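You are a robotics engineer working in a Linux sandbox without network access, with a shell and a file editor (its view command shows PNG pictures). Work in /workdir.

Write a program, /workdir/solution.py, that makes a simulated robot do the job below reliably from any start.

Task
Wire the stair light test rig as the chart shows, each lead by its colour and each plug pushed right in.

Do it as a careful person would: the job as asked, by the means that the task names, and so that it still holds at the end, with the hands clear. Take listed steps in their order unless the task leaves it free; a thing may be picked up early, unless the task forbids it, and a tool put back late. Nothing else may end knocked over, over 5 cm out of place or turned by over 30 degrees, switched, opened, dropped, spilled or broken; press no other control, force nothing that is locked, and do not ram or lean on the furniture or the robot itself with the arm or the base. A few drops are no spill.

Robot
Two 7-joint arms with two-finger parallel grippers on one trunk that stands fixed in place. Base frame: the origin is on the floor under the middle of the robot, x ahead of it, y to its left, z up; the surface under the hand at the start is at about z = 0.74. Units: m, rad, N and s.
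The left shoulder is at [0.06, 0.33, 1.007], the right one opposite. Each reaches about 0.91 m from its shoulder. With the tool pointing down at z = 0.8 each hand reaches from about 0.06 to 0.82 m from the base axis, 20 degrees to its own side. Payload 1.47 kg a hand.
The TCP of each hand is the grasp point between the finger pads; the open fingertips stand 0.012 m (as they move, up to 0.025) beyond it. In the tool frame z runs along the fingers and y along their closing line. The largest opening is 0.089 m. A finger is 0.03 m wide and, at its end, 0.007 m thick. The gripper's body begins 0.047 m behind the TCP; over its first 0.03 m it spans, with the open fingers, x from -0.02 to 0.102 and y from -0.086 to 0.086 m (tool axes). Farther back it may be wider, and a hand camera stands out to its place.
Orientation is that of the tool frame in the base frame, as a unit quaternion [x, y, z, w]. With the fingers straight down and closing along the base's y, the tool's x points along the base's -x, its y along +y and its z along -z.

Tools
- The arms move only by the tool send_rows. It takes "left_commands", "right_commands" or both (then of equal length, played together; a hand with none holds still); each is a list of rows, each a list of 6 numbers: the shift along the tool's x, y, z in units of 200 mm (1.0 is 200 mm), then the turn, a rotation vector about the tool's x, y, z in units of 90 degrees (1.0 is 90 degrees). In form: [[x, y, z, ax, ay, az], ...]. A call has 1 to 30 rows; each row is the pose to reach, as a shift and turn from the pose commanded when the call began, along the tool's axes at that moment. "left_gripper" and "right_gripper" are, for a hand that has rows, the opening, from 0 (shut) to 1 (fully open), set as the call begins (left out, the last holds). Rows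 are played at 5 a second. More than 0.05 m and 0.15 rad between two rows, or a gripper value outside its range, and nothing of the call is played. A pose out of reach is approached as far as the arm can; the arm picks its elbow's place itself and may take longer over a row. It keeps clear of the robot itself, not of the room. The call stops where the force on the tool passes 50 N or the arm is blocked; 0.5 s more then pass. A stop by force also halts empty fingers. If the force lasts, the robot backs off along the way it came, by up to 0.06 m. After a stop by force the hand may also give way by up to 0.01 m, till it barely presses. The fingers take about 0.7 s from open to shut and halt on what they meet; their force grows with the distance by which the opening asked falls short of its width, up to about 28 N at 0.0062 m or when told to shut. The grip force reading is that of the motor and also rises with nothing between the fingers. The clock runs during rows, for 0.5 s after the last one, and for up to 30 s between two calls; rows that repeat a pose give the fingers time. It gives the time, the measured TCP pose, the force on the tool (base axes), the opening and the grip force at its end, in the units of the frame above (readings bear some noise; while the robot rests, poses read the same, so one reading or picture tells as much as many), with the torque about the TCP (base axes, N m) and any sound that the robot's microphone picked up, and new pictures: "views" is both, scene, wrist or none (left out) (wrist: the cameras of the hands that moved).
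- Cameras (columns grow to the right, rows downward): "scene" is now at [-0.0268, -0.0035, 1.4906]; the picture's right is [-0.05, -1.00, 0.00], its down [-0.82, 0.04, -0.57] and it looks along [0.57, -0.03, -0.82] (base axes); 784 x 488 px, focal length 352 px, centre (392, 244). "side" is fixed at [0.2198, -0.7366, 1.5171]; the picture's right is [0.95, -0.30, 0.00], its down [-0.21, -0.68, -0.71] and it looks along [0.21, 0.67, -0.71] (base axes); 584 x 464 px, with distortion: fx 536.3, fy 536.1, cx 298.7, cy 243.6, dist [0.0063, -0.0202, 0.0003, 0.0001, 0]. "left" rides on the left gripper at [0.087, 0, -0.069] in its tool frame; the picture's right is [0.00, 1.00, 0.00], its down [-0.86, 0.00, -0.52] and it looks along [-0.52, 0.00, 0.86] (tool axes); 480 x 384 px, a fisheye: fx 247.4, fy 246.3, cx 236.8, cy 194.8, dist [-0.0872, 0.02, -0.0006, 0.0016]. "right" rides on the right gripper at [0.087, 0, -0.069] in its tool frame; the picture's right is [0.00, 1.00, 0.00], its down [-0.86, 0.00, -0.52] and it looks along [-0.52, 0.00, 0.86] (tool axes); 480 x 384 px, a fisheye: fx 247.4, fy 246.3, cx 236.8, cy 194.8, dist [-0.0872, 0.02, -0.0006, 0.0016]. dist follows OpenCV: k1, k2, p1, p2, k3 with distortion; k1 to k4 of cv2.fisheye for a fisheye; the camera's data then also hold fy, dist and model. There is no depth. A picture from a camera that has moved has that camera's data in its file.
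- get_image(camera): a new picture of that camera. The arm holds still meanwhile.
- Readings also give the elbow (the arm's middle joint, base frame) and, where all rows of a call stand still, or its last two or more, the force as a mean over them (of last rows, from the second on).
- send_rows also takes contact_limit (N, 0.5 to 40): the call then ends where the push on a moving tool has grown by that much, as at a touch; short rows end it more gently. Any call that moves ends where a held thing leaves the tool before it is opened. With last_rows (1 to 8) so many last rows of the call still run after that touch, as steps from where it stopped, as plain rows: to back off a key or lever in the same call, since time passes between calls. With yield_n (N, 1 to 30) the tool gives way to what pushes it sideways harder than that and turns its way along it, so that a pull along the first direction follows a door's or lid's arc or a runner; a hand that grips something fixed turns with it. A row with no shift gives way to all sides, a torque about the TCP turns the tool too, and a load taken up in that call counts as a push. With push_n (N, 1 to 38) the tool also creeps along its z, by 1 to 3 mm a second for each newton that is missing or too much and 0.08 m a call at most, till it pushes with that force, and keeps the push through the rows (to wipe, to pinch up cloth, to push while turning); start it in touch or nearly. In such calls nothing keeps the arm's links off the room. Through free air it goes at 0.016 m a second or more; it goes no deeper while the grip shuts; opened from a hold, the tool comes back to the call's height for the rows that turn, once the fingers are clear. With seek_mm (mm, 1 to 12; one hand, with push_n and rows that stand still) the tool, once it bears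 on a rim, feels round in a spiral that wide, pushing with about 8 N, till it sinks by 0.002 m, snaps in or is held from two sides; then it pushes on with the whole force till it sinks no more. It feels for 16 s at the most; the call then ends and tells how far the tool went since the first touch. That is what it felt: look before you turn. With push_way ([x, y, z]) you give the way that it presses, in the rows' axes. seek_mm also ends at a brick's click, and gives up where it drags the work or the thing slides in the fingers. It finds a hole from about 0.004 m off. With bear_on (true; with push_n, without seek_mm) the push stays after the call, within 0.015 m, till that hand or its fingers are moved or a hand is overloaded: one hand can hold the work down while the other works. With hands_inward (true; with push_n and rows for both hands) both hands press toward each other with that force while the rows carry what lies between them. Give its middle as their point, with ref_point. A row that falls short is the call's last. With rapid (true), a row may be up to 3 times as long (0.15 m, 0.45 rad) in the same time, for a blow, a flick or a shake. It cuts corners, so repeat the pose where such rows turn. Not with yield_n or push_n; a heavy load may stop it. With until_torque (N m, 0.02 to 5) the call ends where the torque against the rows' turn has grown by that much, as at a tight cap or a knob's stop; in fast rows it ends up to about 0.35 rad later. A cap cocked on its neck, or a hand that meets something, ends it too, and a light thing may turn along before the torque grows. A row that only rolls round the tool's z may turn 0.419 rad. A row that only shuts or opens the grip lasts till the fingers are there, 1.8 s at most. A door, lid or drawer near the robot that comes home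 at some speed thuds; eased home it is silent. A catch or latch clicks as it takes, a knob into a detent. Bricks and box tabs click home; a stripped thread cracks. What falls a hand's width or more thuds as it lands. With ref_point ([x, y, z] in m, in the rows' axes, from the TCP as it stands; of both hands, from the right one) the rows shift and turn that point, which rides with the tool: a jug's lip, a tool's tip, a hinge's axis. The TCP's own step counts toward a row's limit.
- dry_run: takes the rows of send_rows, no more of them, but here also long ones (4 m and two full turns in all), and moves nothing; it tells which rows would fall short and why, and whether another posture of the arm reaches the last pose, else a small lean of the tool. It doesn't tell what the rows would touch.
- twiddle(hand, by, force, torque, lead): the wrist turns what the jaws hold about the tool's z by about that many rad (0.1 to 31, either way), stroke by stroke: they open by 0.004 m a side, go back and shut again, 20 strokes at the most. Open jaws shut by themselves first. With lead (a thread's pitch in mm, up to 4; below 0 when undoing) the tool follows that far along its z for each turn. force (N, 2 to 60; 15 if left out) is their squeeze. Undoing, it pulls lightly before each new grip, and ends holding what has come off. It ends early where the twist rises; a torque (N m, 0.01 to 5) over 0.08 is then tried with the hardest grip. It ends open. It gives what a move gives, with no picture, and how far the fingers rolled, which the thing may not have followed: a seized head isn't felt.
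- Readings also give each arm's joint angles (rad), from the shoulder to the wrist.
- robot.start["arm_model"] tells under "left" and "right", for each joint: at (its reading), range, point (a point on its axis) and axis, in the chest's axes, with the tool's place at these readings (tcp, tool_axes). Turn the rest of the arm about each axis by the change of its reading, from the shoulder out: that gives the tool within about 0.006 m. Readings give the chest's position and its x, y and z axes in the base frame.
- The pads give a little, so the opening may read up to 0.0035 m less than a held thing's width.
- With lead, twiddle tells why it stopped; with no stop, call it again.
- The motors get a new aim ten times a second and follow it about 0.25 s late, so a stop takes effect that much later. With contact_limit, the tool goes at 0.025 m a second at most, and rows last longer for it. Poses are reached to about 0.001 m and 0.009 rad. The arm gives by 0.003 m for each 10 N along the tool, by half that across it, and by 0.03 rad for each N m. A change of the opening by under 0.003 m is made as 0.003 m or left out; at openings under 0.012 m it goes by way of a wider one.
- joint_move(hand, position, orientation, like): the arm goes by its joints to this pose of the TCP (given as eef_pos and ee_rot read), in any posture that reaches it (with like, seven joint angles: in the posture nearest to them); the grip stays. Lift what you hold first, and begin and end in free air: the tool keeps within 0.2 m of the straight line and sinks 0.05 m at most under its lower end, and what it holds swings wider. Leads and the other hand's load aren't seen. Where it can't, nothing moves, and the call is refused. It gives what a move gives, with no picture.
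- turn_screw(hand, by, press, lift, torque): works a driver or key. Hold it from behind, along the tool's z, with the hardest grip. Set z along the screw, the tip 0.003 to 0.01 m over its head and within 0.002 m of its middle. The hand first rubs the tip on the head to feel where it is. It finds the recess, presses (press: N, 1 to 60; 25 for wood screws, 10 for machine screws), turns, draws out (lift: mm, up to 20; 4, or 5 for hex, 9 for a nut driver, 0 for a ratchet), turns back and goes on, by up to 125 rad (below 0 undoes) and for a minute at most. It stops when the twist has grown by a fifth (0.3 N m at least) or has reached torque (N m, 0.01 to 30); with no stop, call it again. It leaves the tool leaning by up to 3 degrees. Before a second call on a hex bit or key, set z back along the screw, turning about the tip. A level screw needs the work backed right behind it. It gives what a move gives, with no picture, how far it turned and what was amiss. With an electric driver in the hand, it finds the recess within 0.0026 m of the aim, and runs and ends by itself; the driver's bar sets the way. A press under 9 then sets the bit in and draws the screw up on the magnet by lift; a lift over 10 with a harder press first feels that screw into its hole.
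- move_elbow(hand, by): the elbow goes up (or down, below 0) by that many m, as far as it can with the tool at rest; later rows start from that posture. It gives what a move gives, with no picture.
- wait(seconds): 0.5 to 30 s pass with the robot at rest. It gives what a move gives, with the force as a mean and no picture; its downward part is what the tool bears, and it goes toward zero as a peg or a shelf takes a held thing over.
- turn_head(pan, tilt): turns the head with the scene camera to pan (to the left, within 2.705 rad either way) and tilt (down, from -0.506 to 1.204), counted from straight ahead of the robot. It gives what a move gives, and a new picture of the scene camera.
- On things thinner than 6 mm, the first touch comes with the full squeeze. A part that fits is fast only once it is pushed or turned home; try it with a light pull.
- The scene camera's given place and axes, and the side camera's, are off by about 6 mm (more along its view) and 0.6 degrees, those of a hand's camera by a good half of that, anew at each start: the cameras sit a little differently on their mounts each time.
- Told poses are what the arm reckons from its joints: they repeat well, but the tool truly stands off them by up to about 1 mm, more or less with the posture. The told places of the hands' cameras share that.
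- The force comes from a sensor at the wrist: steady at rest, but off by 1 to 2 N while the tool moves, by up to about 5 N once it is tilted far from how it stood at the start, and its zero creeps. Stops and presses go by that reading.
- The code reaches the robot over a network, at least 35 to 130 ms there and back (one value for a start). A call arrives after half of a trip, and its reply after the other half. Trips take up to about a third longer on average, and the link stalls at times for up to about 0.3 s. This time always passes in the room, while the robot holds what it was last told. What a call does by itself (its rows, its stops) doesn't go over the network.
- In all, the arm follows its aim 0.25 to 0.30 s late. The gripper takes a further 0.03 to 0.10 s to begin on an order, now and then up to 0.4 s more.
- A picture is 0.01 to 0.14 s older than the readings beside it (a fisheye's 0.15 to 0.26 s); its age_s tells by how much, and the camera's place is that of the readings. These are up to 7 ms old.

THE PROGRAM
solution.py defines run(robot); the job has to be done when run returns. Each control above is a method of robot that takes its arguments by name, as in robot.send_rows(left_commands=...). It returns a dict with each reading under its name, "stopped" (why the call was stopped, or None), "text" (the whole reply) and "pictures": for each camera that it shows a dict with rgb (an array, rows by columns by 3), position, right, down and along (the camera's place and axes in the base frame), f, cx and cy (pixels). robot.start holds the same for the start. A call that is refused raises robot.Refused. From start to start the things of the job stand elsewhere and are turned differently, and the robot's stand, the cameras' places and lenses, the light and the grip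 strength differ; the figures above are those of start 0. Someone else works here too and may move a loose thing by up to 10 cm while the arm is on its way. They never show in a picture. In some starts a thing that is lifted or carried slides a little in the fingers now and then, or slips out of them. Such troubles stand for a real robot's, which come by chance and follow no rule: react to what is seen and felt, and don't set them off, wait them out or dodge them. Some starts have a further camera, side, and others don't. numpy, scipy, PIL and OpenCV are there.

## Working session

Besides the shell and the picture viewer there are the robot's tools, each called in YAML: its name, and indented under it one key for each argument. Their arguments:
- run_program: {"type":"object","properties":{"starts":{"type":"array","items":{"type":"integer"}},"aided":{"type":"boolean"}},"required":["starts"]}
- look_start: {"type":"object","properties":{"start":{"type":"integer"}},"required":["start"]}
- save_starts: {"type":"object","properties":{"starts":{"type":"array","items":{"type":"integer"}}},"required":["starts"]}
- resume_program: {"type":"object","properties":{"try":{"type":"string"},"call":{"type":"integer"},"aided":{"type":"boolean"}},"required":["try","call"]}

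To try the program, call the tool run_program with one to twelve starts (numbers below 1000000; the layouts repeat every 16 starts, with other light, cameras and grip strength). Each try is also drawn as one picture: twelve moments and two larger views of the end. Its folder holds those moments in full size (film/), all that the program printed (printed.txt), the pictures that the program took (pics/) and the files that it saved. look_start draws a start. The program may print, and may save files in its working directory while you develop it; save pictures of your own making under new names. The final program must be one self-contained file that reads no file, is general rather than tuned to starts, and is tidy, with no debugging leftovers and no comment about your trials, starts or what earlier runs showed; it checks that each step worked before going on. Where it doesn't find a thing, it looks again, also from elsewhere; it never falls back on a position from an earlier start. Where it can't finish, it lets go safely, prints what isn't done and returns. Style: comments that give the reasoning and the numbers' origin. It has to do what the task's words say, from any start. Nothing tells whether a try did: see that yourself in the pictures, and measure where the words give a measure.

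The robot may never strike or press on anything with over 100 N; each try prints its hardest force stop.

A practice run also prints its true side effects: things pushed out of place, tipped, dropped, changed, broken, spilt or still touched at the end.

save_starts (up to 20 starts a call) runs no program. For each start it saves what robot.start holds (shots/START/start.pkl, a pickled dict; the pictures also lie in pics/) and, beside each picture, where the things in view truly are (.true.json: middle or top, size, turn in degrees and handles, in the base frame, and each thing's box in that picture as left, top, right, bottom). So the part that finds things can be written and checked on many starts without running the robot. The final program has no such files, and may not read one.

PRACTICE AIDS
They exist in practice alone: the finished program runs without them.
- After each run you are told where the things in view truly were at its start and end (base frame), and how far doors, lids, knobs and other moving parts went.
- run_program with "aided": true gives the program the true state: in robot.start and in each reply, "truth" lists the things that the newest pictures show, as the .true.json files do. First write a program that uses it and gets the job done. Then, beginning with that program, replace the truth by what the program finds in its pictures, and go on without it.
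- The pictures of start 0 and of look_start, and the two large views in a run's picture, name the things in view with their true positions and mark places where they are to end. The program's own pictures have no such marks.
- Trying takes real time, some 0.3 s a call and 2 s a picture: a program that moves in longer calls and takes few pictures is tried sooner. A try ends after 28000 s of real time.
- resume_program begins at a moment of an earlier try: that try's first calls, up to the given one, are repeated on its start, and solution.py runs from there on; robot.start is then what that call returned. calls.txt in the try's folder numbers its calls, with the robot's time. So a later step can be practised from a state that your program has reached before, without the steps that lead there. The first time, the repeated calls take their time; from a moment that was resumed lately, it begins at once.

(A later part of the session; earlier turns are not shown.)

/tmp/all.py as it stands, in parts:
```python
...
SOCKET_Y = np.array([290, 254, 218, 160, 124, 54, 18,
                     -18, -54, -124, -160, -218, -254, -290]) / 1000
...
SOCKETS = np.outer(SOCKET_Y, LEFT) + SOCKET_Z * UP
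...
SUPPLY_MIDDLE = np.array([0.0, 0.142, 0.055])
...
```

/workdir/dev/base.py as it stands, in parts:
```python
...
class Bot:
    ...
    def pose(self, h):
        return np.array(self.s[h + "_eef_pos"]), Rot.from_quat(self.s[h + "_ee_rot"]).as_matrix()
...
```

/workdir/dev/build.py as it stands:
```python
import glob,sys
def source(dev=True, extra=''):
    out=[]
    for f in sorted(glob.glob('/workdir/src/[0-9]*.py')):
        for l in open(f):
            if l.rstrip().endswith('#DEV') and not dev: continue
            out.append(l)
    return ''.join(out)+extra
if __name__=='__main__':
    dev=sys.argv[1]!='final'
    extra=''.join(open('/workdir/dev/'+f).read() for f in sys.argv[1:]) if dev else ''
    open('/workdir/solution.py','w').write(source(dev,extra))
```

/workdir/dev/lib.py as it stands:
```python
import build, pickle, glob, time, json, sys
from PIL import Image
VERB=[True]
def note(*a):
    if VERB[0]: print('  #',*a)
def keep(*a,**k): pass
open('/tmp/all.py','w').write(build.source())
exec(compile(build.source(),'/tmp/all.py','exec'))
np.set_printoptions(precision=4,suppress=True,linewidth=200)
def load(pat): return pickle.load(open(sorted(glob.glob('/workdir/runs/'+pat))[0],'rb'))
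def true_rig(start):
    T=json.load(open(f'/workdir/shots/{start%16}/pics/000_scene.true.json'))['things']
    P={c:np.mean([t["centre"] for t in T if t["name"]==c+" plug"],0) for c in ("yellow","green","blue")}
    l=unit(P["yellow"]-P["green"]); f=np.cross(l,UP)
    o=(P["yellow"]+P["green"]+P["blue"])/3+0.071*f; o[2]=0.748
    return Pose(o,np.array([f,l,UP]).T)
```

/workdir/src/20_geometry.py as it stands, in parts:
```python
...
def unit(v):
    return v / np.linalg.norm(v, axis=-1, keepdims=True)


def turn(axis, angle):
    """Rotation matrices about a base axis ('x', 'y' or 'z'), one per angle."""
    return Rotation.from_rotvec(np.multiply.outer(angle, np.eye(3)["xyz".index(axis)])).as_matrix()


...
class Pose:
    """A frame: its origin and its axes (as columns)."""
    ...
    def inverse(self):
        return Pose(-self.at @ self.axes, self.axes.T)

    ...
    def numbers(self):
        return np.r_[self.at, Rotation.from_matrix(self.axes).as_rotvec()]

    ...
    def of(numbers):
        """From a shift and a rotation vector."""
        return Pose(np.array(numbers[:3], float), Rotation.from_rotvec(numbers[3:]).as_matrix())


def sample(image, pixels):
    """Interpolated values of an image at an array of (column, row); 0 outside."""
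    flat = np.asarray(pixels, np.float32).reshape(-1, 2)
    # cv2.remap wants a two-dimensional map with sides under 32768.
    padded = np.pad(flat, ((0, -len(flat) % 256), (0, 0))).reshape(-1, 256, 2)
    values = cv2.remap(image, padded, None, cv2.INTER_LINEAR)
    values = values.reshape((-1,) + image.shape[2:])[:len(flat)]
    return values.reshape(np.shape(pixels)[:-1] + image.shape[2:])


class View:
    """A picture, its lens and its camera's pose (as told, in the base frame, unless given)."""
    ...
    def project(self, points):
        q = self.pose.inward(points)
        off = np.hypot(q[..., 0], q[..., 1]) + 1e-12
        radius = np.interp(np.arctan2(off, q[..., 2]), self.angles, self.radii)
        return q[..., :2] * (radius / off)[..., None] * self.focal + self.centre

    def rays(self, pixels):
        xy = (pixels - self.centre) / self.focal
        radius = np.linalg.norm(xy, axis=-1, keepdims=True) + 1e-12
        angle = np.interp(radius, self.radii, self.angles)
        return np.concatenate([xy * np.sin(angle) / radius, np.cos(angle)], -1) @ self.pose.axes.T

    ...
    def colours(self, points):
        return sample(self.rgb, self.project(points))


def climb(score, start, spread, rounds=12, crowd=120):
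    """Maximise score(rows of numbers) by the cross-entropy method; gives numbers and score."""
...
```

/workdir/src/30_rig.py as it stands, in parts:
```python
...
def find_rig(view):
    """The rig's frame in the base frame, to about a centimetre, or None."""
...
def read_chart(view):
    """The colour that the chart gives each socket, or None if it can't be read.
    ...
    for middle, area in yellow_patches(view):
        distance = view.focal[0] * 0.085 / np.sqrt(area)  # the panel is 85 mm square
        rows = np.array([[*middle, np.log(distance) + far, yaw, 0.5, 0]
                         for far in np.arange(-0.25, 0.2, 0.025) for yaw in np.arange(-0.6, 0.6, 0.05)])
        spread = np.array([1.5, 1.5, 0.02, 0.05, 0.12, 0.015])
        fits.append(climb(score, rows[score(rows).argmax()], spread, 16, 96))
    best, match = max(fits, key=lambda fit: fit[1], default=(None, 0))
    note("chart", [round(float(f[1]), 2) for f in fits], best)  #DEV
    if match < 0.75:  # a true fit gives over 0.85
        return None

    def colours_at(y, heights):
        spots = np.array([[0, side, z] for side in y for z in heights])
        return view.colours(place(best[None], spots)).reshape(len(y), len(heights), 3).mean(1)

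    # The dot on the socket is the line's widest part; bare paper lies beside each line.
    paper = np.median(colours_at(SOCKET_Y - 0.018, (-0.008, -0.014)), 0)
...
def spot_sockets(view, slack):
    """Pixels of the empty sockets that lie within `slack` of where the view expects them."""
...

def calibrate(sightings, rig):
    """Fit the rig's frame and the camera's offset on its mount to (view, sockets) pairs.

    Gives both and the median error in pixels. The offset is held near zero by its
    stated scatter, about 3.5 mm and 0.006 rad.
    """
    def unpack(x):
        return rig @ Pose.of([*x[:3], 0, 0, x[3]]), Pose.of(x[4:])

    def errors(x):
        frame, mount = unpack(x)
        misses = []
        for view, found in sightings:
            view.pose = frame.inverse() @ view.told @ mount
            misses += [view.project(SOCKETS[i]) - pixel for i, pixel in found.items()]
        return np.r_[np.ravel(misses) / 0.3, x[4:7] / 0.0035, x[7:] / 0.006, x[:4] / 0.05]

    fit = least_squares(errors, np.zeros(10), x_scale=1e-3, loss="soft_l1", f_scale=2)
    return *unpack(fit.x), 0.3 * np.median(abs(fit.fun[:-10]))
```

```bash
cd /workdir/src; df -h /workdir | tail -1; python3 - <<'E'
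s=open('30_rig.py').read()
i=s.index('def calibrate(')
s=s[:i]+'''def finger_outline():
    """Points on the outline of the fully open fingers, with the way along it and out of it.

    In the tool's frame, as the hand's camera sees them. The stated sizes of the
    fingers were refined to a tenth of a millimetre against the rig's sockets.
    """
    edges = (((15.2, 51.8, 3.0), (15.2, 51.8, 10.5), (0, 1, 0)),       # back of the finger
             ((15.2, 47.5, 10.8), (15.2, 50.8, 10.8), (0, 0, 1)),      # its end
             ((-11.0, 44.55, 11.3), (11.0, 44.55, 11.3), (0, 0, 1)),   # end of the pad
             ((-14.7, 44.55, -16.0), (-14.7, 44.55, 8.0), (0, -1, 0)))  # far side of the pad
    rows = [np.array([point / 1000, unit(np.subtract(end, start)), out]) * (1, side, 1)
            for side in (1, -1) for start, end, out in edges for point in np.linspace(start, end, 6)]
    return np.array(rows).transpose(1, 0, 2)


def trace_fingers(views):
    """Pixels and normals of the fingers' outline in pictures taken with the hand open."""
    # The fingers are dark in every picture; what lies behind them is light in some.
    image = np.max([cv2.GaussianBlur(view.rgb.mean(2), (0, 0), 0.6) for view in views], 0)
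    view = View(views[0].picture, CAMERA_ON_TOOL)
    points, along, out = finger_outline()
    pixels = view.project(points)
    normals = unit(view.project(points + 1e-4 * along) - pixels)[:, ::-1] * (1, -1)
    normals *= np.sign(((view.project(points + 1e-4 * out) - pixels) * normals).sum(1))[:, None]
    shift = np.zeros(3)
    for blur, spread in ((4, 0.006), (1, 0.001)):
        soft = np.log(cv2.GaussianBlur(image, (0, 0), blur) + 10)

        def contrast(shifts):
            at = view.project(points + shifts[:, None])
            return (sample(soft, at + blur * normals) - sample(soft, at - blur * normals)).mean(1)

        shift, _ = climb(contrast, shift, np.full(3, spread), 10, 600)
    pixels = view.project(points + shift)
    across = np.arange(-4, 4.1, 0.25)
    profiles = sample(image, pixels[:, None] + normals[:, None] * across[:, None])
    slope = np.maximum(np.diff(profiles, axis=1), 1e-3) ** 2
    offsets = (slope * (across[1:] - 0.125)).sum(1) / slope.sum(1)
    return pixels + normals * offsets[:, None], normals


def calibrate(views, rig):
    """Fit the rig's frame and each camera's offset on its mount to the hands' pictures.

    A camera sits up to a centimetre off its told place, and a pin has to meet its
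    hole within a millimetre or two. The fingers in the picture tie the camera to
    the tool, the sockets tie it to the rig. `views` holds a list for each hand.
    """
    outline = finger_outline()[0]
    traces = [trace_fingers(own) for own in views]
    sightings = []

    def unpack(x):
        return rig @ Pose.of([*x[:3], 0, 0, x[3]]), [Pose.of(six) for six in x[4:].reshape(-1, 6)]

    def socket_misses(x):
        frame, mounts = unpack(x)
        misses = []
        for hand, view, found in sightings:
            view.pose = frame.inverse() @ view.told @ mounts[hand]
            misses += [view.project(SOCKETS[i]) - pixel for i, pixel in found.items()]
        return np.ravel(misses)

    def errors(x):
        # Each term over its scatter. That of the mounts is stated; that of the
        # sockets is mostly the arm's own millimetre.
        terms = [x[:4] / 0.05, (x[4:].reshape(-1, 2, 3) / [[0.004], [0.006]]).ravel(), socket_misses(x) / 1.5]
        for own, (pixels, normals), mount in zip(views, traces, unpack(x)[1]):
            own[0].pose = CAMERA_ON_TOOL @ mount
            terms.append(((own[0].project(outline) - pixels) * normals).sum(1) / 0.3)
        return np.concatenate(terms)

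    x = least_squares(errors, np.zeros(4 + 6 * len(views)), x_scale=1e-3, loss="soft_l1").x
    for slack in (0.017, 0.004):  # under half the sockets' pitch, then close
        frame, mounts = unpack(x)
        sightings = [(hand, view, spot_sockets(View(view.picture, frame.inverse() @ view.told @ mounts[hand]), slack))
                     for hand, own in enumerate(views) for view in own]
        x = least_squares(errors, x, x_scale=1e-3, loss="soft_l1").x
    seen = {index for _, _, found in sightings for index in found}
    note("calibrated", [len(s[2]) for s in sightings], len(seen), (x * 1000).round(1), np.median(abs(socket_misses(x))).round(2))  #DEV
    # The gaps between the panels let at most 9 sockets fit if the row is miscounted.
    if len(seen) < 11 or np.median(abs(socket_misses(x))) > 1.0:
        return None
    return unpack(x)


'''
open('30_rig.py','w').write(s)
s=open('20_geometry.py').read()
s=s.replace('''def sample(image''','''# Where a hand's camera is told to ride on its tool; the axes are right, down, along.
CAMERA_ON_TOOL = Pose(np.array([0.0869, 0.0, -0.0694]), turn("y", -0.5432) @ turn("z", np.pi / 2))


def sample(image''')
open('20_geometry.py','w').write(s)
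E
sed -i 's/if match < 0.75:  # a true fit gives over 0.85/if match < 0.55:  # a true fit gives about 0.7, other things under 0.3/' 30_rig.py
cd ../dev; cat > t1.py <<'E'
from lib import *
cal={};ims=[]
for st in (1,2,3,4,5,6,7,8,11,12,13,15):
    T=true_rig(st); t=time.time(); VERB[0]=False
    rig=find_rig(View(load(f'004_start{st}/s001*')))
    views=[[View(pickle.load(open(f,'rb'))) for f in sorted(glob.glob(f'../runs/004_start{st}/s*{h}_cal.pkl'))[0:4:2]] for h in ('left','right')]
    fr,mounts=calibrate(views,rig)
    cal[st]=(fr.numbers(),[m.numbers() for m in mounts])
    print(st,((T.inverse()@fr).numbers()*1000).round(1)[[0,1,2,5]],round(time.time()-t,2))
    p=load(f'004_start{st}/s014*'); v=View(p); v.pose=fr.inverse()@v.told@mounts[1]
    L=[]; note=lambda *a:L.append(a)
    c=read_chart(v); print('   ',c and ''.join(x[:3] for x in c),L[0][1],L[1][1].max(),L[1][2])
    r=L[0][2]; g=np.stack(np.meshgrid([0.],np.arange(.34,-.34,-.001),np.arange(.115,-.02,-.001),indexing='ij'),-1)[0].transpose(1,0,2)
    im=v.colours(v.pose.at+v.rays(r[:2])*np.exp(r[2])+(g-SUPPLY_MIDDLE)@(turn('z',r[3])@turn('y',r[4])@turn('x',r[5])).T).astype(np.uint8).copy()
    for y in SOCKET_Y: cv2.circle(im,(int(round(340-y*1000)),115-42),1,(255,0,255),-1)
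    ims.append(im)
Image.fromarray(np.hstack([np.vstack(ims[:6]),np.vstack(ims[6:])])).save('../v/a.png')
pickle.dump(cal,open('cal004b.pkl','wb'))
E
python3 t1.py
```

```text
/dev/vda        252G  1.7G   80G   3% /
1 [ 0.1 -1.2 -0.9  0.5] 0.49Traceback (most recent call last):
  File "/workdir/dev/t1.py", line 12, in <module>
    c=read_chart(v); print('   ',c and ''.join(x[:3] for x in c),L[0][1],L[1][1].max(),L[1][2])
                                                                 ~^^^
IndexError: list index out of range
```

View /workdir/v/a.png

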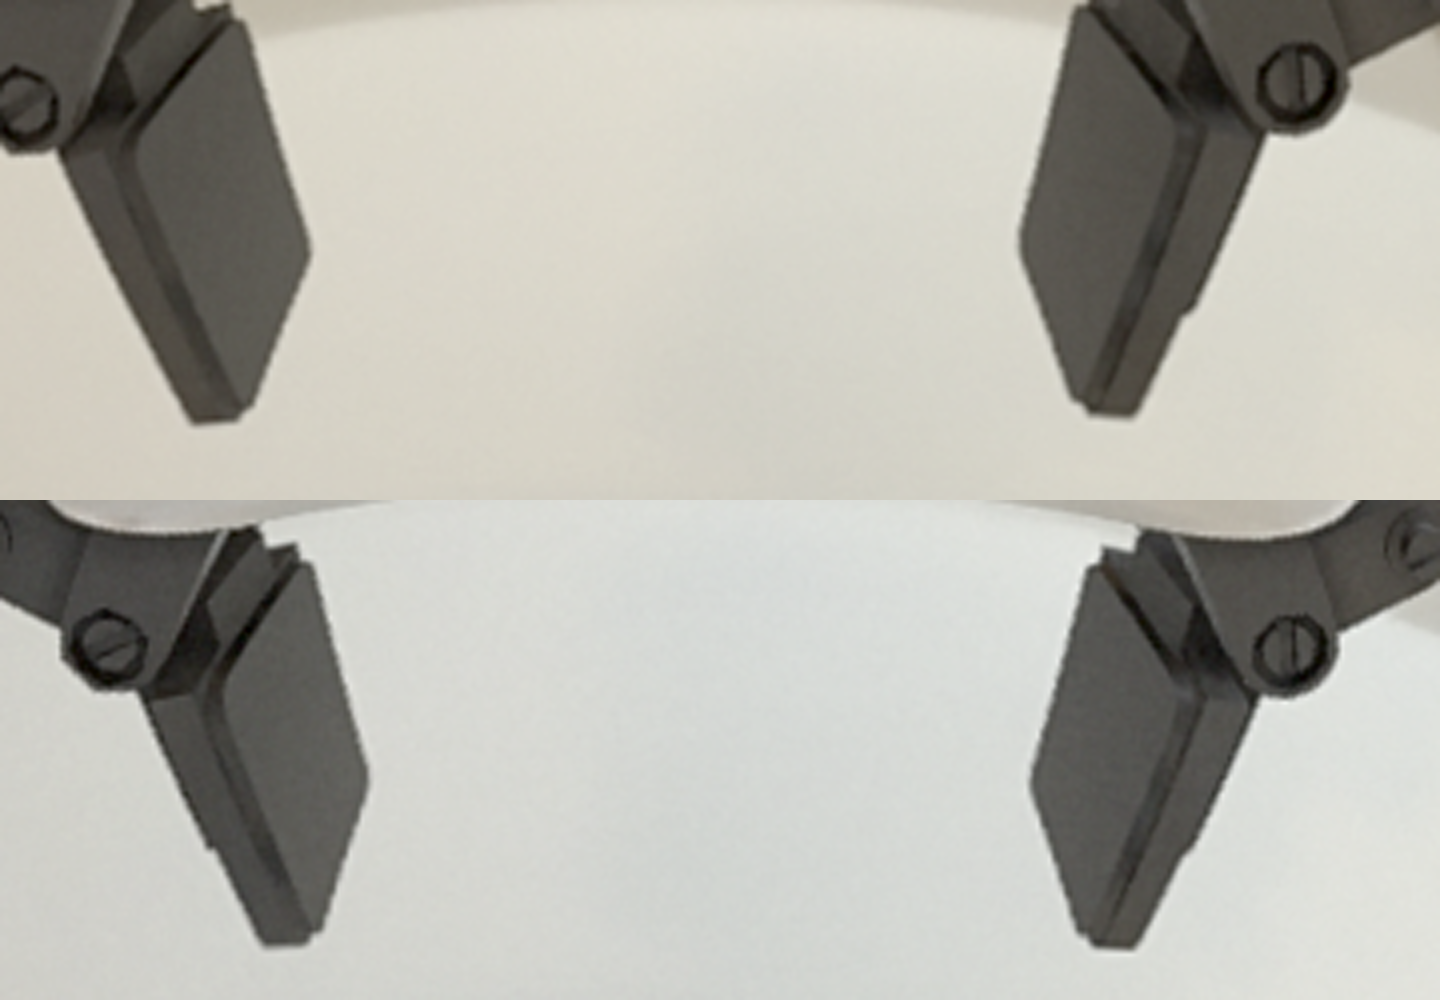

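```bash
cd /workdir && ls -la . src dev && cat src/10_head.py src/20_geometry.py
```

```text
.:
total 44
drwxr-xr-x  9 agent agent 4096 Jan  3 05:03 .
drwxr-xr-x 22 root  root  4096 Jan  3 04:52 ..
drwxr-xr-x  2 agent agent 4096 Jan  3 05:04 dev
drwxr-xr-x  2 agent agent 4096 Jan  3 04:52 pics
drwxr-xr-x 16 agent agent 4096 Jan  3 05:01 runs
drwxr-xr-x 18 agent agent 4096 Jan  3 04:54 shots
-rw-r--r--  1 agent agent 6602 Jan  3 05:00 solution.py
drwxr-xr-x  2 agent agent 4096 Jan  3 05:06 src
drwxr-xr-x  3 agent agent 4096 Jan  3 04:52 start0
drwxr-xr-x  2 agent agent 4096 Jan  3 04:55 v

dev:
total 108
drwxr-xr-x 2 agent agent  4096 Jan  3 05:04 .
drwxr-xr-x 9 agent agent  4096 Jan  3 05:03 ..
-rw-r--r-- 1 agent agent  4879 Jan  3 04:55 base.py
-rw-r--r-- 1 agent agent   467 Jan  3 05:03 build.py
-rw-r--r-- 1 agent agent  4069 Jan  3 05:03 cal004.pkl
-rw-r--r-- 1 agent agent   896 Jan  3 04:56 e1.py
-rw-r--r-- 1 agent agent  1351 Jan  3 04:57 e2.py
-rw-r--r-- 1 agent agent  1723 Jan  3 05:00 e3.py
-rw-r--r-- 1 agent agent 38845 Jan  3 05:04 fing.pkl
-rw-r--r-- 1 agent agent   763 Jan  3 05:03 lib.py
-rw-r--r-- 1 agent agent   670 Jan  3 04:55 m0.py
-rw-r--r-- 1 agent agent  2378 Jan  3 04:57 m1.py
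-rw-r--r-- 1 agent agent   827 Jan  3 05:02 m2.py
-rw-r--r-- 1 agent agent   695 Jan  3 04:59 mont.py
-rw-r--r-- 1 agent agent  1237 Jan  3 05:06 t1.py
-rw-r--r-- 1 agent agent   946 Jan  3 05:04 t2.py
-rw-r--r-- 1 agent agent  2988 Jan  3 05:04 t3.py

src:
total 32
drwxr-xr-x 2 agent agent  4096 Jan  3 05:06 .
drwxr-xr-x 9 agent agent  4096 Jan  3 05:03 ..
-rw-r--r-- 1 agent agent  2161 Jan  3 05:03 10_head.py
-rw-r--r-- 1 agent agent  4929 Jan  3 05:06 20_geometry.py
-rw-r--r-- 1 agent agent 11817 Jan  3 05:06 30_rig.py
"""Wire the stair light test rig as its chart shows.

The head camera finds the rig. Each hand camera is then calibrated on the rig's
sockets, and one of them reads the chart. The plugs are taken from the mat one
by one, pushed home in their sockets and at the end all looked over again.

Unless noted otherwise, places are in metres in the rig's frame: the origin is
on the mat under the middle of the rig's face, x goes into the face, y to the
left and z up.
"""
import itertools
from dataclasses import dataclass

import cv2
import numpy as np
from scipy.optimize import least_squares, linear_sum_assignment
from scipy.spatial.transform import Rotation

AHEAD, LEFT, UP = np.eye(3)

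# The rig's face, measured in calibrated hand-camera pictures: 14 sockets from
# left to right, 36 mm apart within a panel.
SOCKET_Y = np.array([290, 254, 218, 160, 124, 54, 18,
                     -18, -54, -124, -160, -218, -254, -290]) / 1000
SOCKET_Z = 0.042
SOCKET_RADIUS = 0.008
SOCKETS = np.outer(SOCKET_Y, LEFT) + SOCKET_Z * UP
RIG_HALF_WIDTH, RIG_HEIGHT = 0.318, 0.104
RIG_RGB = (65, 95, 100)
# First socket, last socket and colour of each panel; the second is SUPPLY.
PANELS = ((0, 2, (215, 205, 180)), (3, 4, (215, 180, 40)), (5, 8, (175, 190, 205)),
          (9, 10, (190, 210, 175)), (11, 13, (215, 205, 180)))
PANEL_MARGIN, PANEL_BOTTOM, PANEL_TOP = 0.025, 0.016, 0.100
SUPPLY_MIDDLE = np.array([0.0, 0.142, 0.055])
# The bench is given as about 0.74 m high and the mat lies on it. This only
# starts the search: the calibration measures the height.
MAT_HEIGHT_GUESS = 0.748

# A plug along its axis, from the middle of its body: pin, body, cone, cable.
PIN_TIP, BODY_HALF, CONE_END = 0.032, 0.016, -0.026
BODY_RADIUS, CABLE_RADIUS = 0.007, 0.002
CABLE_LENGTH = 0.36

# What the colours' names mean, as shares of white.
COLOURS = {"red": (0.85, 0.22, 0.30), "orange": (0.92, 0.48, 0.18),
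           "yellow": (0.90, 0.78, 0.22), "green": (0.15, 0.55, 0.35),
           "blue": (0.17, 0.50, 0.88), "white": (0.92, 0.92, 0.92),
           "black": (0.18, 0.18, 0.18)}


class Trouble(Exception):
    """A step did not work; the message says what was seen."""


# ---------------------------------------------------------------- geometry

def unit(v):
    return v / np.linalg.norm(v, axis=-1, keepdims=True)


def turn(axis, angle):
    """Rotation matrices about a base axis ('x', 'y' or 'z'), one per angle."""
    return Rotation.from_rotvec(np.multiply.outer(angle, np.eye(3)["xyz".index(axis)])).as_matrix()


def wrap(angle):
    return (angle + np.pi) % (2 * np.pi) - np.pi


def ramp(value, zero, one):
    """0 at `zero`, 1 at `one`, level beyond them."""
    return np.clip((value - zero) / (one - zero), 0, 1)


@dataclass
class Pose:
    """A frame: its origin and its axes (as columns)."""
    at: np.ndarray
    axes: np.ndarray

    def __matmul__(self, other):
        return Pose(self.outward(other.at), self.axes @ other.axes)

    def inverse(self):
        return Pose(-self.at @ self.axes, self.axes.T)

    def outward(self, points):
        return points @ self.axes.T + self.at

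    def inward(self, points):
        return (points - self.at) @ self.axes

    def moved(self, shift):
        return Pose(self.at + shift, self.axes)

    def numbers(self):
        return np.r_[self.at, Rotation.from_matrix(self.axes).as_rotvec()]

    @staticmethod
    def of(numbers):
        """From a shift and a rotation vector."""
        return Pose(np.array(numbers[:3], float), Rotation.from_rotvec(numbers[3:]).as_matrix())


# Where a hand's camera is told to ride on its tool; the axes are right, down, along.
CAMERA_ON_TOOL = Pose(np.array([0.0869, 0.0, -0.0694]), turn("y", -0.5432) @ turn("z", np.pi / 2))


def sample(image, pixels):
    """Interpolated values of an image at an array of (column, row); 0 outside."""
    flat = np.asarray(pixels, np.float32).reshape(-1, 2)
    # cv2.remap wants a two-dimensional map with sides under 32768.
    padded = np.pad(flat, ((0, -len(flat) % 256), (0, 0))).reshape(-1, 256, 2)
    values = cv2.remap(image, padded, None, cv2.INTER_LINEAR)
    values = values.reshape((-1,) + image.shape[2:])[:len(flat)]
    return values.reshape(np.shape(pixels)[:-1] + image.shape[2:])


class View:
    """A picture, its lens and its camera's pose (as told, in the base frame, unless given)."""

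    def __init__(self, picture, pose=None):
        self.picture = picture
        self.rgb = np.asarray(picture["rgb"], np.float32)
        axes = np.array([picture["right"], picture["down"], picture["along"]]).T
        self.told = Pose(np.array(picture["position"]), Rotation.from_matrix(axes).as_matrix())
        self.pose = pose or self.told
        self.focal = np.array([picture["f"], picture.get("fy", picture["f"])])
        self.centre = np.array([picture["cx"], picture["cy"]])
        # The lens as a table: angle off the axis against radius in the picture.
        self.angles = np.linspace(0, 1.5, 600)
        if picture.get("model") == "fisheye":
            self.radii = self.angles * np.polyval([*picture["dist"][::-1], 1], self.angles ** 2)
        else:
            self.radii = np.tan(self.angles)

    def project(self, points):
        q = self.pose.inward(points)
        off = np.hypot(q[..., 0], q[..., 1]) + 1e-12
        radius = np.interp(np.arctan2(off, q[..., 2]), self.angles, self.radii)
        return q[..., :2] * (radius / off)[..., None] * self.focal + self.centre

    def rays(self, pixels):
        xy = (pixels - self.centre) / self.focal
        radius = np.linalg.norm(xy, axis=-1, keepdims=True) + 1e-12
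        angle = np.interp(radius, self.radii, self.angles)
        return np.concatenate([xy * np.sin(angle) / radius, np.cos(angle)], -1) @ self.pose.axes.T

    def at_height(self, pixels, z):
        rays = self.rays(pixels)
        return self.pose.at + rays * (z - self.pose.at[2]) / rays[..., 2:]

    def colours(self, points):
        return sample(self.rgb, self.project(points))


def climb(score, start, spread, rounds=12, crowd=120):
    """Maximise score(rows of numbers) by the cross-entropy method; gives numbers and score."""
    dice = np.random.default_rng(0)
    best = np.array(start, float)
    mean, cov = np.zeros(len(best)), np.eye(len(best))
    for _ in range(rounds):
        steps = dice.multivariate_normal(mean, cov, crowd)
        steps[0] = (best - start) / spread
        scores = score(start + steps * spread)
        elite = steps[np.argsort(-scores)[:crowd // 6]]
        best = start + elite[0] * spread
        # Spread about the old mean, so that the search keeps its pace along a slope.
        cov = 0.25 * cov + 0.75 * (elite - mean).T @ (elite - mean) / len(elite)
        mean = elite.mean(0)
    return best, scores.max()


def likeness(seen, model):
    """Correlation of each row of colours with the model's, whatever the light's cast."""
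    seen = seen / (seen.mean(-2, keepdims=True) + 1e-6) - 1
    model = model / model.mean(0) - 1
    return (seen * model).sum((-1, -2)) / np.sqrt((seen ** 2).sum((-1, -2)) * (model ** 2).sum() + 1e-9)
```

```bash
cd /workdir && cat src/30_rig.py && cat dev/lib.py dev/t1.py dev/build.py
```

```text
# ------------------------------------------------------- the rig and the chart

def face_model(margin=0.0):
    """Points on the rig's face and their colours; white paper as far as `margin` round it."""
    y, z = (g.ravel() for g in np.meshgrid(
        np.arange(0.002 - RIG_HALF_WIDTH - margin, RIG_HALF_WIDTH + margin - 0.004, 0.006),
        np.arange(0.003 - margin, RIG_HEIGHT + margin - 0.005, 0.008)))
    # Scattered within their cells, so that a match varies smoothly with the pose.
    jitter = np.random.default_rng(0).uniform(-0.5, 0.5, (2, len(y)))
    y, z = y + 0.006 * jitter[0], z + 0.008 * jitter[1]
    rgb = np.full((len(y), 3), 220.0)
    rgb[(abs(y) < RIG_HALF_WIDTH + 0.001) & (z > -0.001) & (z < RIG_HEIGHT)] = RIG_RGB
    for first, last, colour in PANELS:
        panel = ((y < SOCKET_Y[first] + PANEL_MARGIN) & (y > SOCKET_Y[last] - PANEL_MARGIN)
                 & (z > PANEL_BOTTOM) & (z < PANEL_TOP))
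        rgb[panel] = colour
        rgb[panel & (z > 0.078)] *= 0.75  # the title's letters cover about a quarter
    points = np.outer(y, LEFT) + np.outer(z, UP)
    return points, rgb


def yellow_patches(view):
    """Middles and areas (pixels) of patches that may be the yellow SUPPLY panel."""
    smooth = cv2.GaussianBlur(view.rgb, (0, 0), 1.0)
    hue, saturation, _ = cv2.split(cv2.cvtColor(smooth / 255, cv2.COLOR_RGB2HSV))
    mask = ((hue > 42) & (hue < 80) & (saturation > 0.55)).astype(np.uint8)
    mask = cv2.morphologyEx(mask, cv2.MORPH_OPEN, np.ones((5, 5), np.uint8))
    _, _, stats, middles = cv2.connectedComponentsWithStats(mask)
    return [(middle, area) for (_, _, w, h, area), middle in zip(stats[1:], middles[1:])
            if 80 < area < 6000 and area > 0.45 * w * h and 0.3 < w / h < 3.5]


def find_rig(view):
    """The rig's frame in the base frame, to about a centimetre, or None."""
    points, model = face_model()
    model[np.linalg.norm(points[:, None] - SOCKETS, axis=2).min(1) < SOCKET_RADIUS] = 60

    def score(rows):  # x and y of the SUPPLY panel, yaw
        middles = np.c_[rows[:, :2], np.full(len(rows), height)]
        spread = (points - SUPPLY_MIDDLE) @ turn("z", rows[:, 2]).transpose(0, 2, 1)
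        return likeness(view.colours(middles[:, None] + spread), model)

    height = MAT_HEIGHT_GUESS + SUPPLY_MIDDLE[2]
    fits = []
    for middle, _ in yellow_patches(view):
        rows = np.array([[*view.at_height(middle, height)[:2], yaw]
                         for yaw in np.arange(-0.8, 0.8, 0.02)])
        fits.append(climb(score, rows[score(rows).argmax()], np.array([0.01, 0.008, 0.03]), 8, 48))
    (x, y, yaw), match = max(fits, key=lambda fit: fit[1], default=((0, 0, 0), 0))
    note("find_rig", [round(float(f[1]), 2) for f in fits])  #DEV
    if match < 0.6:  # the face in plain view gives 0.8 or more, other things under 0.5
        return None
    return Pose(np.array([x, y, height]) - turn("z", yaw) @ SUPPLY_MIDDLE, turn("z", yaw))


def read_chart(view):
    """The colour that the chart gives each socket, or None if it can't be read.

    The chart is a scale drawing of the rig's face, with a coloured line down from
    each socket. A smaller drawing nearer by looks the same as one of full size
    farther off, so the face's model is fitted at full size.
    """
    points, model = face_model(margin=0.014)
    off_lines = (abs(points[:, 1:2] - SOCKET_Y).min(1) > 0.008) | (points[:, 2] > 0.078)
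    points, model = points[off_lines], model[off_lines]

    def place(rows, on_face):  # pixel of the SUPPLY panel, log distance, yaw, lean, roll
        middles = view.pose.at + view.rays(rows[:, :2]) * np.exp(rows[:, 2:3])
        axes = turn("z", rows[:, 3]) @ turn("y", rows[:, 4]) @ turn("x", rows[:, 5])
        return middles[:, None] + (on_face - SUPPLY_MIDDLE) @ axes.transpose(0, 2, 1)

    def score(rows):
        return likeness(view.colours(place(rows, points)), model)

    fits = []
    for middle, area in yellow_patches(view):
        distance = view.focal[0] * 0.085 / np.sqrt(area)  # the panel is 85 mm square
        rows = np.array([[*middle, np.log(distance) + far, yaw, 0.5, 0]
                         for far in np.arange(-0.25, 0.2, 0.025) for yaw in np.arange(-0.6, 0.6, 0.05)])
        spread = np.array([1.5, 1.5, 0.02, 0.05, 0.12, 0.015])
        fits.append(climb(score, rows[score(rows).argmax()], spread, 16, 96))
    best, match = max(fits, key=lambda fit: fit[1], default=(None, 0))
    note("chart", [round(float(f[1]), 2) for f in fits], best)  #DEV
    if match < 0.55:  # a true fit gives about 0.7, other things under 0.3
        return None

    def colours_at(y, heights):
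        spots = np.array([[0, side, z] for side in y for z in heights])
        return view.colours(place(best[None], spots)).reshape(len(y), len(heights), 3).mean(1)

    # The dot on the socket is the line's widest part; bare paper lies beside each line.
    paper = np.median(colours_at(SOCKET_Y - 0.018, (-0.008, -0.014)), 0)
    inks = colours_at(SOCKET_Y, SOCKET_Z + np.array([0.001, -0.001, -0.003])) / paper
    # Every lead has two ends, so every colour is dealt out twice.
    names = 2 * list(COLOURS)
    misfit = np.linalg.norm(inks[:, None] - np.array([COLOURS[name] for name in names]), axis=2)
    sockets, dealt = linear_sum_assignment(misfit)
    note("inks", misfit[sockets, dealt].round(2), (misfit[sockets, dealt] - misfit.min(1)).max())  #DEV
    if (misfit[sockets, dealt] - misfit.min(1)).max() > 0.1 or misfit[sockets, dealt].max() > 0.45:
        return None
    return [names[i] for i in dealt]


def spot_sockets(view, slack):
    """Pixels of the empty sockets that lie within `slack` of where the view expects them."""
    step = 0.0005
    reach = int((SOCKET_RADIUS + 0.005 + slack) / step)
    offsets = np.arange(-reach, reach + 1) * step
    patch = offsets[None, :, None] * LEFT + offsets[:, None, None] * UP
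    own = offsets[abs(offsets) < SOCKET_RADIUS + 0.005]
    disc = ramp(np.hypot(*np.meshgrid(own, own)), SOCKET_RADIUS - 0.001, SOCKET_RADIUS + 0.001)
    found = {}
    for index, socket in enumerate(SOCKETS):
        sight = socket - view.pose.at
        if np.linalg.norm(sight) > 0.42 or unit(sight)[0] < 0.5:
            continue  # too small or too aslant to measure
        # The opening wipes out the thin bright ring of metal in the dark disc.
        brightness = cv2.morphologyEx(view.colours(socket + patch)[..., :2].mean(2), cv2.MORPH_OPEN,
                                      cv2.getStructuringElement(cv2.MORPH_ELLIPSE, (7, 7)))
        match = cv2.matchTemplate(brightness, disc.astype(np.float32), cv2.TM_CCOEFF_NORMED)
        _, peak, _, (col, row) = cv2.minMaxLoc(match)
        # A finger, cable or plug across the disc brings the match well below 0.92.
        if peak < 0.92 or not (0 < col < len(match) - 1 and 0 < row < len(match) - 1):
            continue
        middle = (len(match) - 1) / 2
        y = col - middle + vertex(*match[row, col - 1:col + 2])
        z = row - middle + vertex(*match[row - 1:row + 2, col])
        found[index] = view.project(socket + step * (y * LEFT + z * UP))
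    return found


def vertex(before, peak, after):
    """Offset of the top of the parabola through three neighbouring values."""
    return 0.5 * (before - after) / min(before - 2 * peak + after, -1e-9)


def finger_outline():
    """Points on the outline of the fully open fingers, with the way along it and out of it.

    In the tool's frame, as the hand's camera sees them. The stated sizes of the
    fingers were refined to a tenth of a millimetre against the rig's sockets.
    """
    edges = (((15.2, 51.8, 3.0), (15.2, 51.8, 10.5), (0, 1, 0)),       # back of the finger
             ((15.2, 47.5, 10.8), (15.2, 50.8, 10.8), (0, 0, 1)),      # its end
             ((-11.0, 44.55, 11.3), (11.0, 44.55, 11.3), (0, 0, 1)),   # end of the pad
             ((-14.7, 44.55, -16.0), (-14.7, 44.55, 8.0), (0, -1, 0)))  # far side of the pad
    rows = [np.array([point / 1000, unit(np.subtract(end, start)), out]) * (1, side, 1)
            for side in (1, -1) for start, end, out in edges for point in np.linspace(start, end, 6)]
    return np.array(rows).transpose(1, 0, 2)


def trace_fingers(views):
    """Pixels and normals of the fingers' outline in pictures taken with the hand open."""
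    # The fingers are dark in every picture; what lies behind them is light in some.
    image = np.max([cv2.GaussianBlur(view.rgb.mean(2), (0, 0), 0.6) for view in views], 0)
    view = View(views[0].picture, CAMERA_ON_TOOL)
    points, along, out = finger_outline()
    pixels = view.project(points)
    normals = unit(view.project(points + 1e-4 * along) - pixels)[:, ::-1] * (1, -1)
    normals *= np.sign(((view.project(points + 1e-4 * out) - pixels) * normals).sum(1))[:, None]
    shift = np.zeros(3)
    for blur, spread in ((4, 0.006), (1, 0.001)):
        soft = np.log(cv2.GaussianBlur(image, (0, 0), blur) + 10)

        def contrast(shifts):
            at = view.project(points + shifts[:, None])
            return (sample(soft, at + blur * normals) - sample(soft, at - blur * normals)).mean(1)

        shift, _ = climb(contrast, shift, np.full(3, spread), 10, 600)
    pixels = view.project(points + shift)
    across = np.arange(-4, 4.1, 0.25)
    profiles = sample(image, pixels[:, None] + normals[:, None] * across[:, None])
    slope = np.maximum(np.diff(profiles, axis=1), 1e-3) ** 2
    offsets = (slope * (across[1:] - 0.125)).sum(1) / slope.sum(1)
    return pixels + normals * offsets[:, None], normals


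def calibrate(views, rig):
    """Fit the rig's frame and each camera's offset on its mount to the hands' pictures.

    A camera sits up to a centimetre off its told place, and a pin has to meet its
    hole within a millimetre or two. The fingers in the picture tie the camera to
    the tool, the sockets tie it to the rig. `views` holds a list for each hand.
    """
    outline = finger_outline()[0]
    traces = [trace_fingers(own) for own in views]
    sightings = []

    def unpack(x):
        return rig @ Pose.of([*x[:3], 0, 0, x[3]]), [Pose.of(six) for six in x[4:].reshape(-1, 6)]

    def socket_misses(x):
        frame, mounts = unpack(x)
        misses = []
        for hand, view, found in sightings:
            view.pose = frame.inverse() @ view.told @ mounts[hand]
            misses += [view.project(SOCKETS[i]) - pixel for i, pixel in found.items()]
        return np.ravel(misses)

    def errors(x):
        # Each term over its scatter. That of the mounts is stated; that of the
        # sockets is mostly the arm's own millimetre.
        terms = [x[:4] / 0.05, (x[4:].reshape(-1, 2, 3) / [[0.004], [0.006]]).ravel(), socket_misses(x) / 1.5]
        for own, (pixels, normals), mount in zip(views, traces, unpack(x)[1]):
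            own[0].pose = CAMERA_ON_TOOL @ mount
            terms.append(((own[0].project(outline) - pixels) * normals).sum(1) / 0.3)
        return np.concatenate(terms)

    x = least_squares(errors, np.zeros(4 + 6 * len(views)), x_scale=1e-3, loss="soft_l1").x
    for slack in (0.017, 0.004):  # under half the sockets' pitch, then close
        frame, mounts = unpack(x)
        sightings = [(hand, view, spot_sockets(View(view.picture, frame.inverse() @ view.told @ mounts[hand]), slack))
                     for hand, own in enumerate(views) for view in own]
        x = least_squares(errors, x, x_scale=1e-3, loss="soft_l1").x
    seen = {index for _, _, found in sightings for index in found}
    note("calibrated", [len(s[2]) for s in sightings], len(seen), (x * 1000).round(1), np.median(abs(socket_misses(x))).round(2))  #DEV
    # The gaps between the panels let at most 9 sockets fit if the row is miscounted.
    if len(seen) < 11 or np.median(abs(socket_misses(x))) > 1.0:
        return None
    return unpack(x)


import build, pickle, glob, time, json, sys
from PIL import Image
VERB=[True]
def note(*a):
    if VERB[0]: print('  #',*a)
def keep(*a,**k): pass
open('/tmp/all.py','w').write(build.source())
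exec(compile(build.source(),'/tmp/all.py','exec'))
np.set_printoptions(precision=4,suppress=True,linewidth=200)
def load(pat): return pickle.load(open(sorted(glob.glob('/workdir/runs/'+pat))[0],'rb'))
def true_rig(start):
    T=json.load(open(f'/workdir/shots/{start%16}/pics/000_scene.true.json'))['things']
    P={c:np.mean([t["centre"] for t in T if t["name"]==c+" plug"],0) for c in ("yellow","green","blue")}
    l=unit(P["yellow"]-P["green"]); f=np.cross(l,UP)
    o=(P["yellow"]+P["green"]+P["blue"])/3+0.071*f; o[2]=0.748
    return Pose(o,np.array([f,l,UP]).T)
from lib import *
cal={};ims=[]
for st in (1,2,3,4,5,6,7,8,11,12,13,15):
    T=true_rig(st); t=time.time(); VERB[0]=False
    rig=find_rig(View(load(f'004_start{st}/s001*')))
    views=[[View(pickle.load(open(f,'rb'))) for f in sorted(glob.glob(f'../runs/004_start{st}/s*{h}_cal.pkl'))[0:4:2]] for h in ('left','right')]
    fr,mounts=calibrate(views,rig)
    cal[st]=(fr.numbers(),[m.numbers() for m in mounts])
    print(st,((T.inverse()@fr).numbers()*1000).round(1)[[0,1,2,5]],round(time.time()-t,2))
    p=load(f'004_start{st}/s014*'); v=View(p); v.pose=fr.inverse()@v.told@mounts[1]
    L=[]; note=lambda *a:L.append(a)
    c=read_chart(v); print('   ',c and ''.join(x[:3] for x in c),L[0][1],L[1][1].max(),L[1][2])
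    r=L[0][2]; g=np.stack(np.meshgrid([0.],np.arange(.34,-.34,-.001),np.arange(.115,-.02,-.001),indexing='ij'),-1)[0].transpose(1,0,2)
    im=v.colours(v.pose.at+v.rays(r[:2])*np.exp(r[2])+(g-SUPPLY_MIDDLE)@(turn('z',r[3])@turn('y',r[4])@turn('x',r[5])).T).astype(np.uint8).copy()
    for y in SOCKET_Y: cv2.circle(im,(int(round(340-y*1000)),115-42),1,(255,0,255),-1)
    ims.append(im)
Image.fromarray(np.hstack([np.vstack(ims[:6]),np.vstack(ims[6:])])).save('../v/a.png')
pickle.dump(cal,open('cal004b.pkl','wb'))
import glob,sys
def source(dev=True, extra=''):
    out=[]
    for f in sorted(glob.glob('/workdir/src/[0-9]*.py')):
        for l in open(f):
            if l.rstrip().endswith('#DEV') and not dev: continue
            out.append(l)
    return ''.join(out)+extra
if __name__=='__main__':
    dev=sys.argv[1]!='final'
    extra=''.join(open('/workdir/dev/'+f).read() for f in sys.argv[1:]) if dev else ''
    open('/workdir/solution.py','w').write(source(dev,extra))
```

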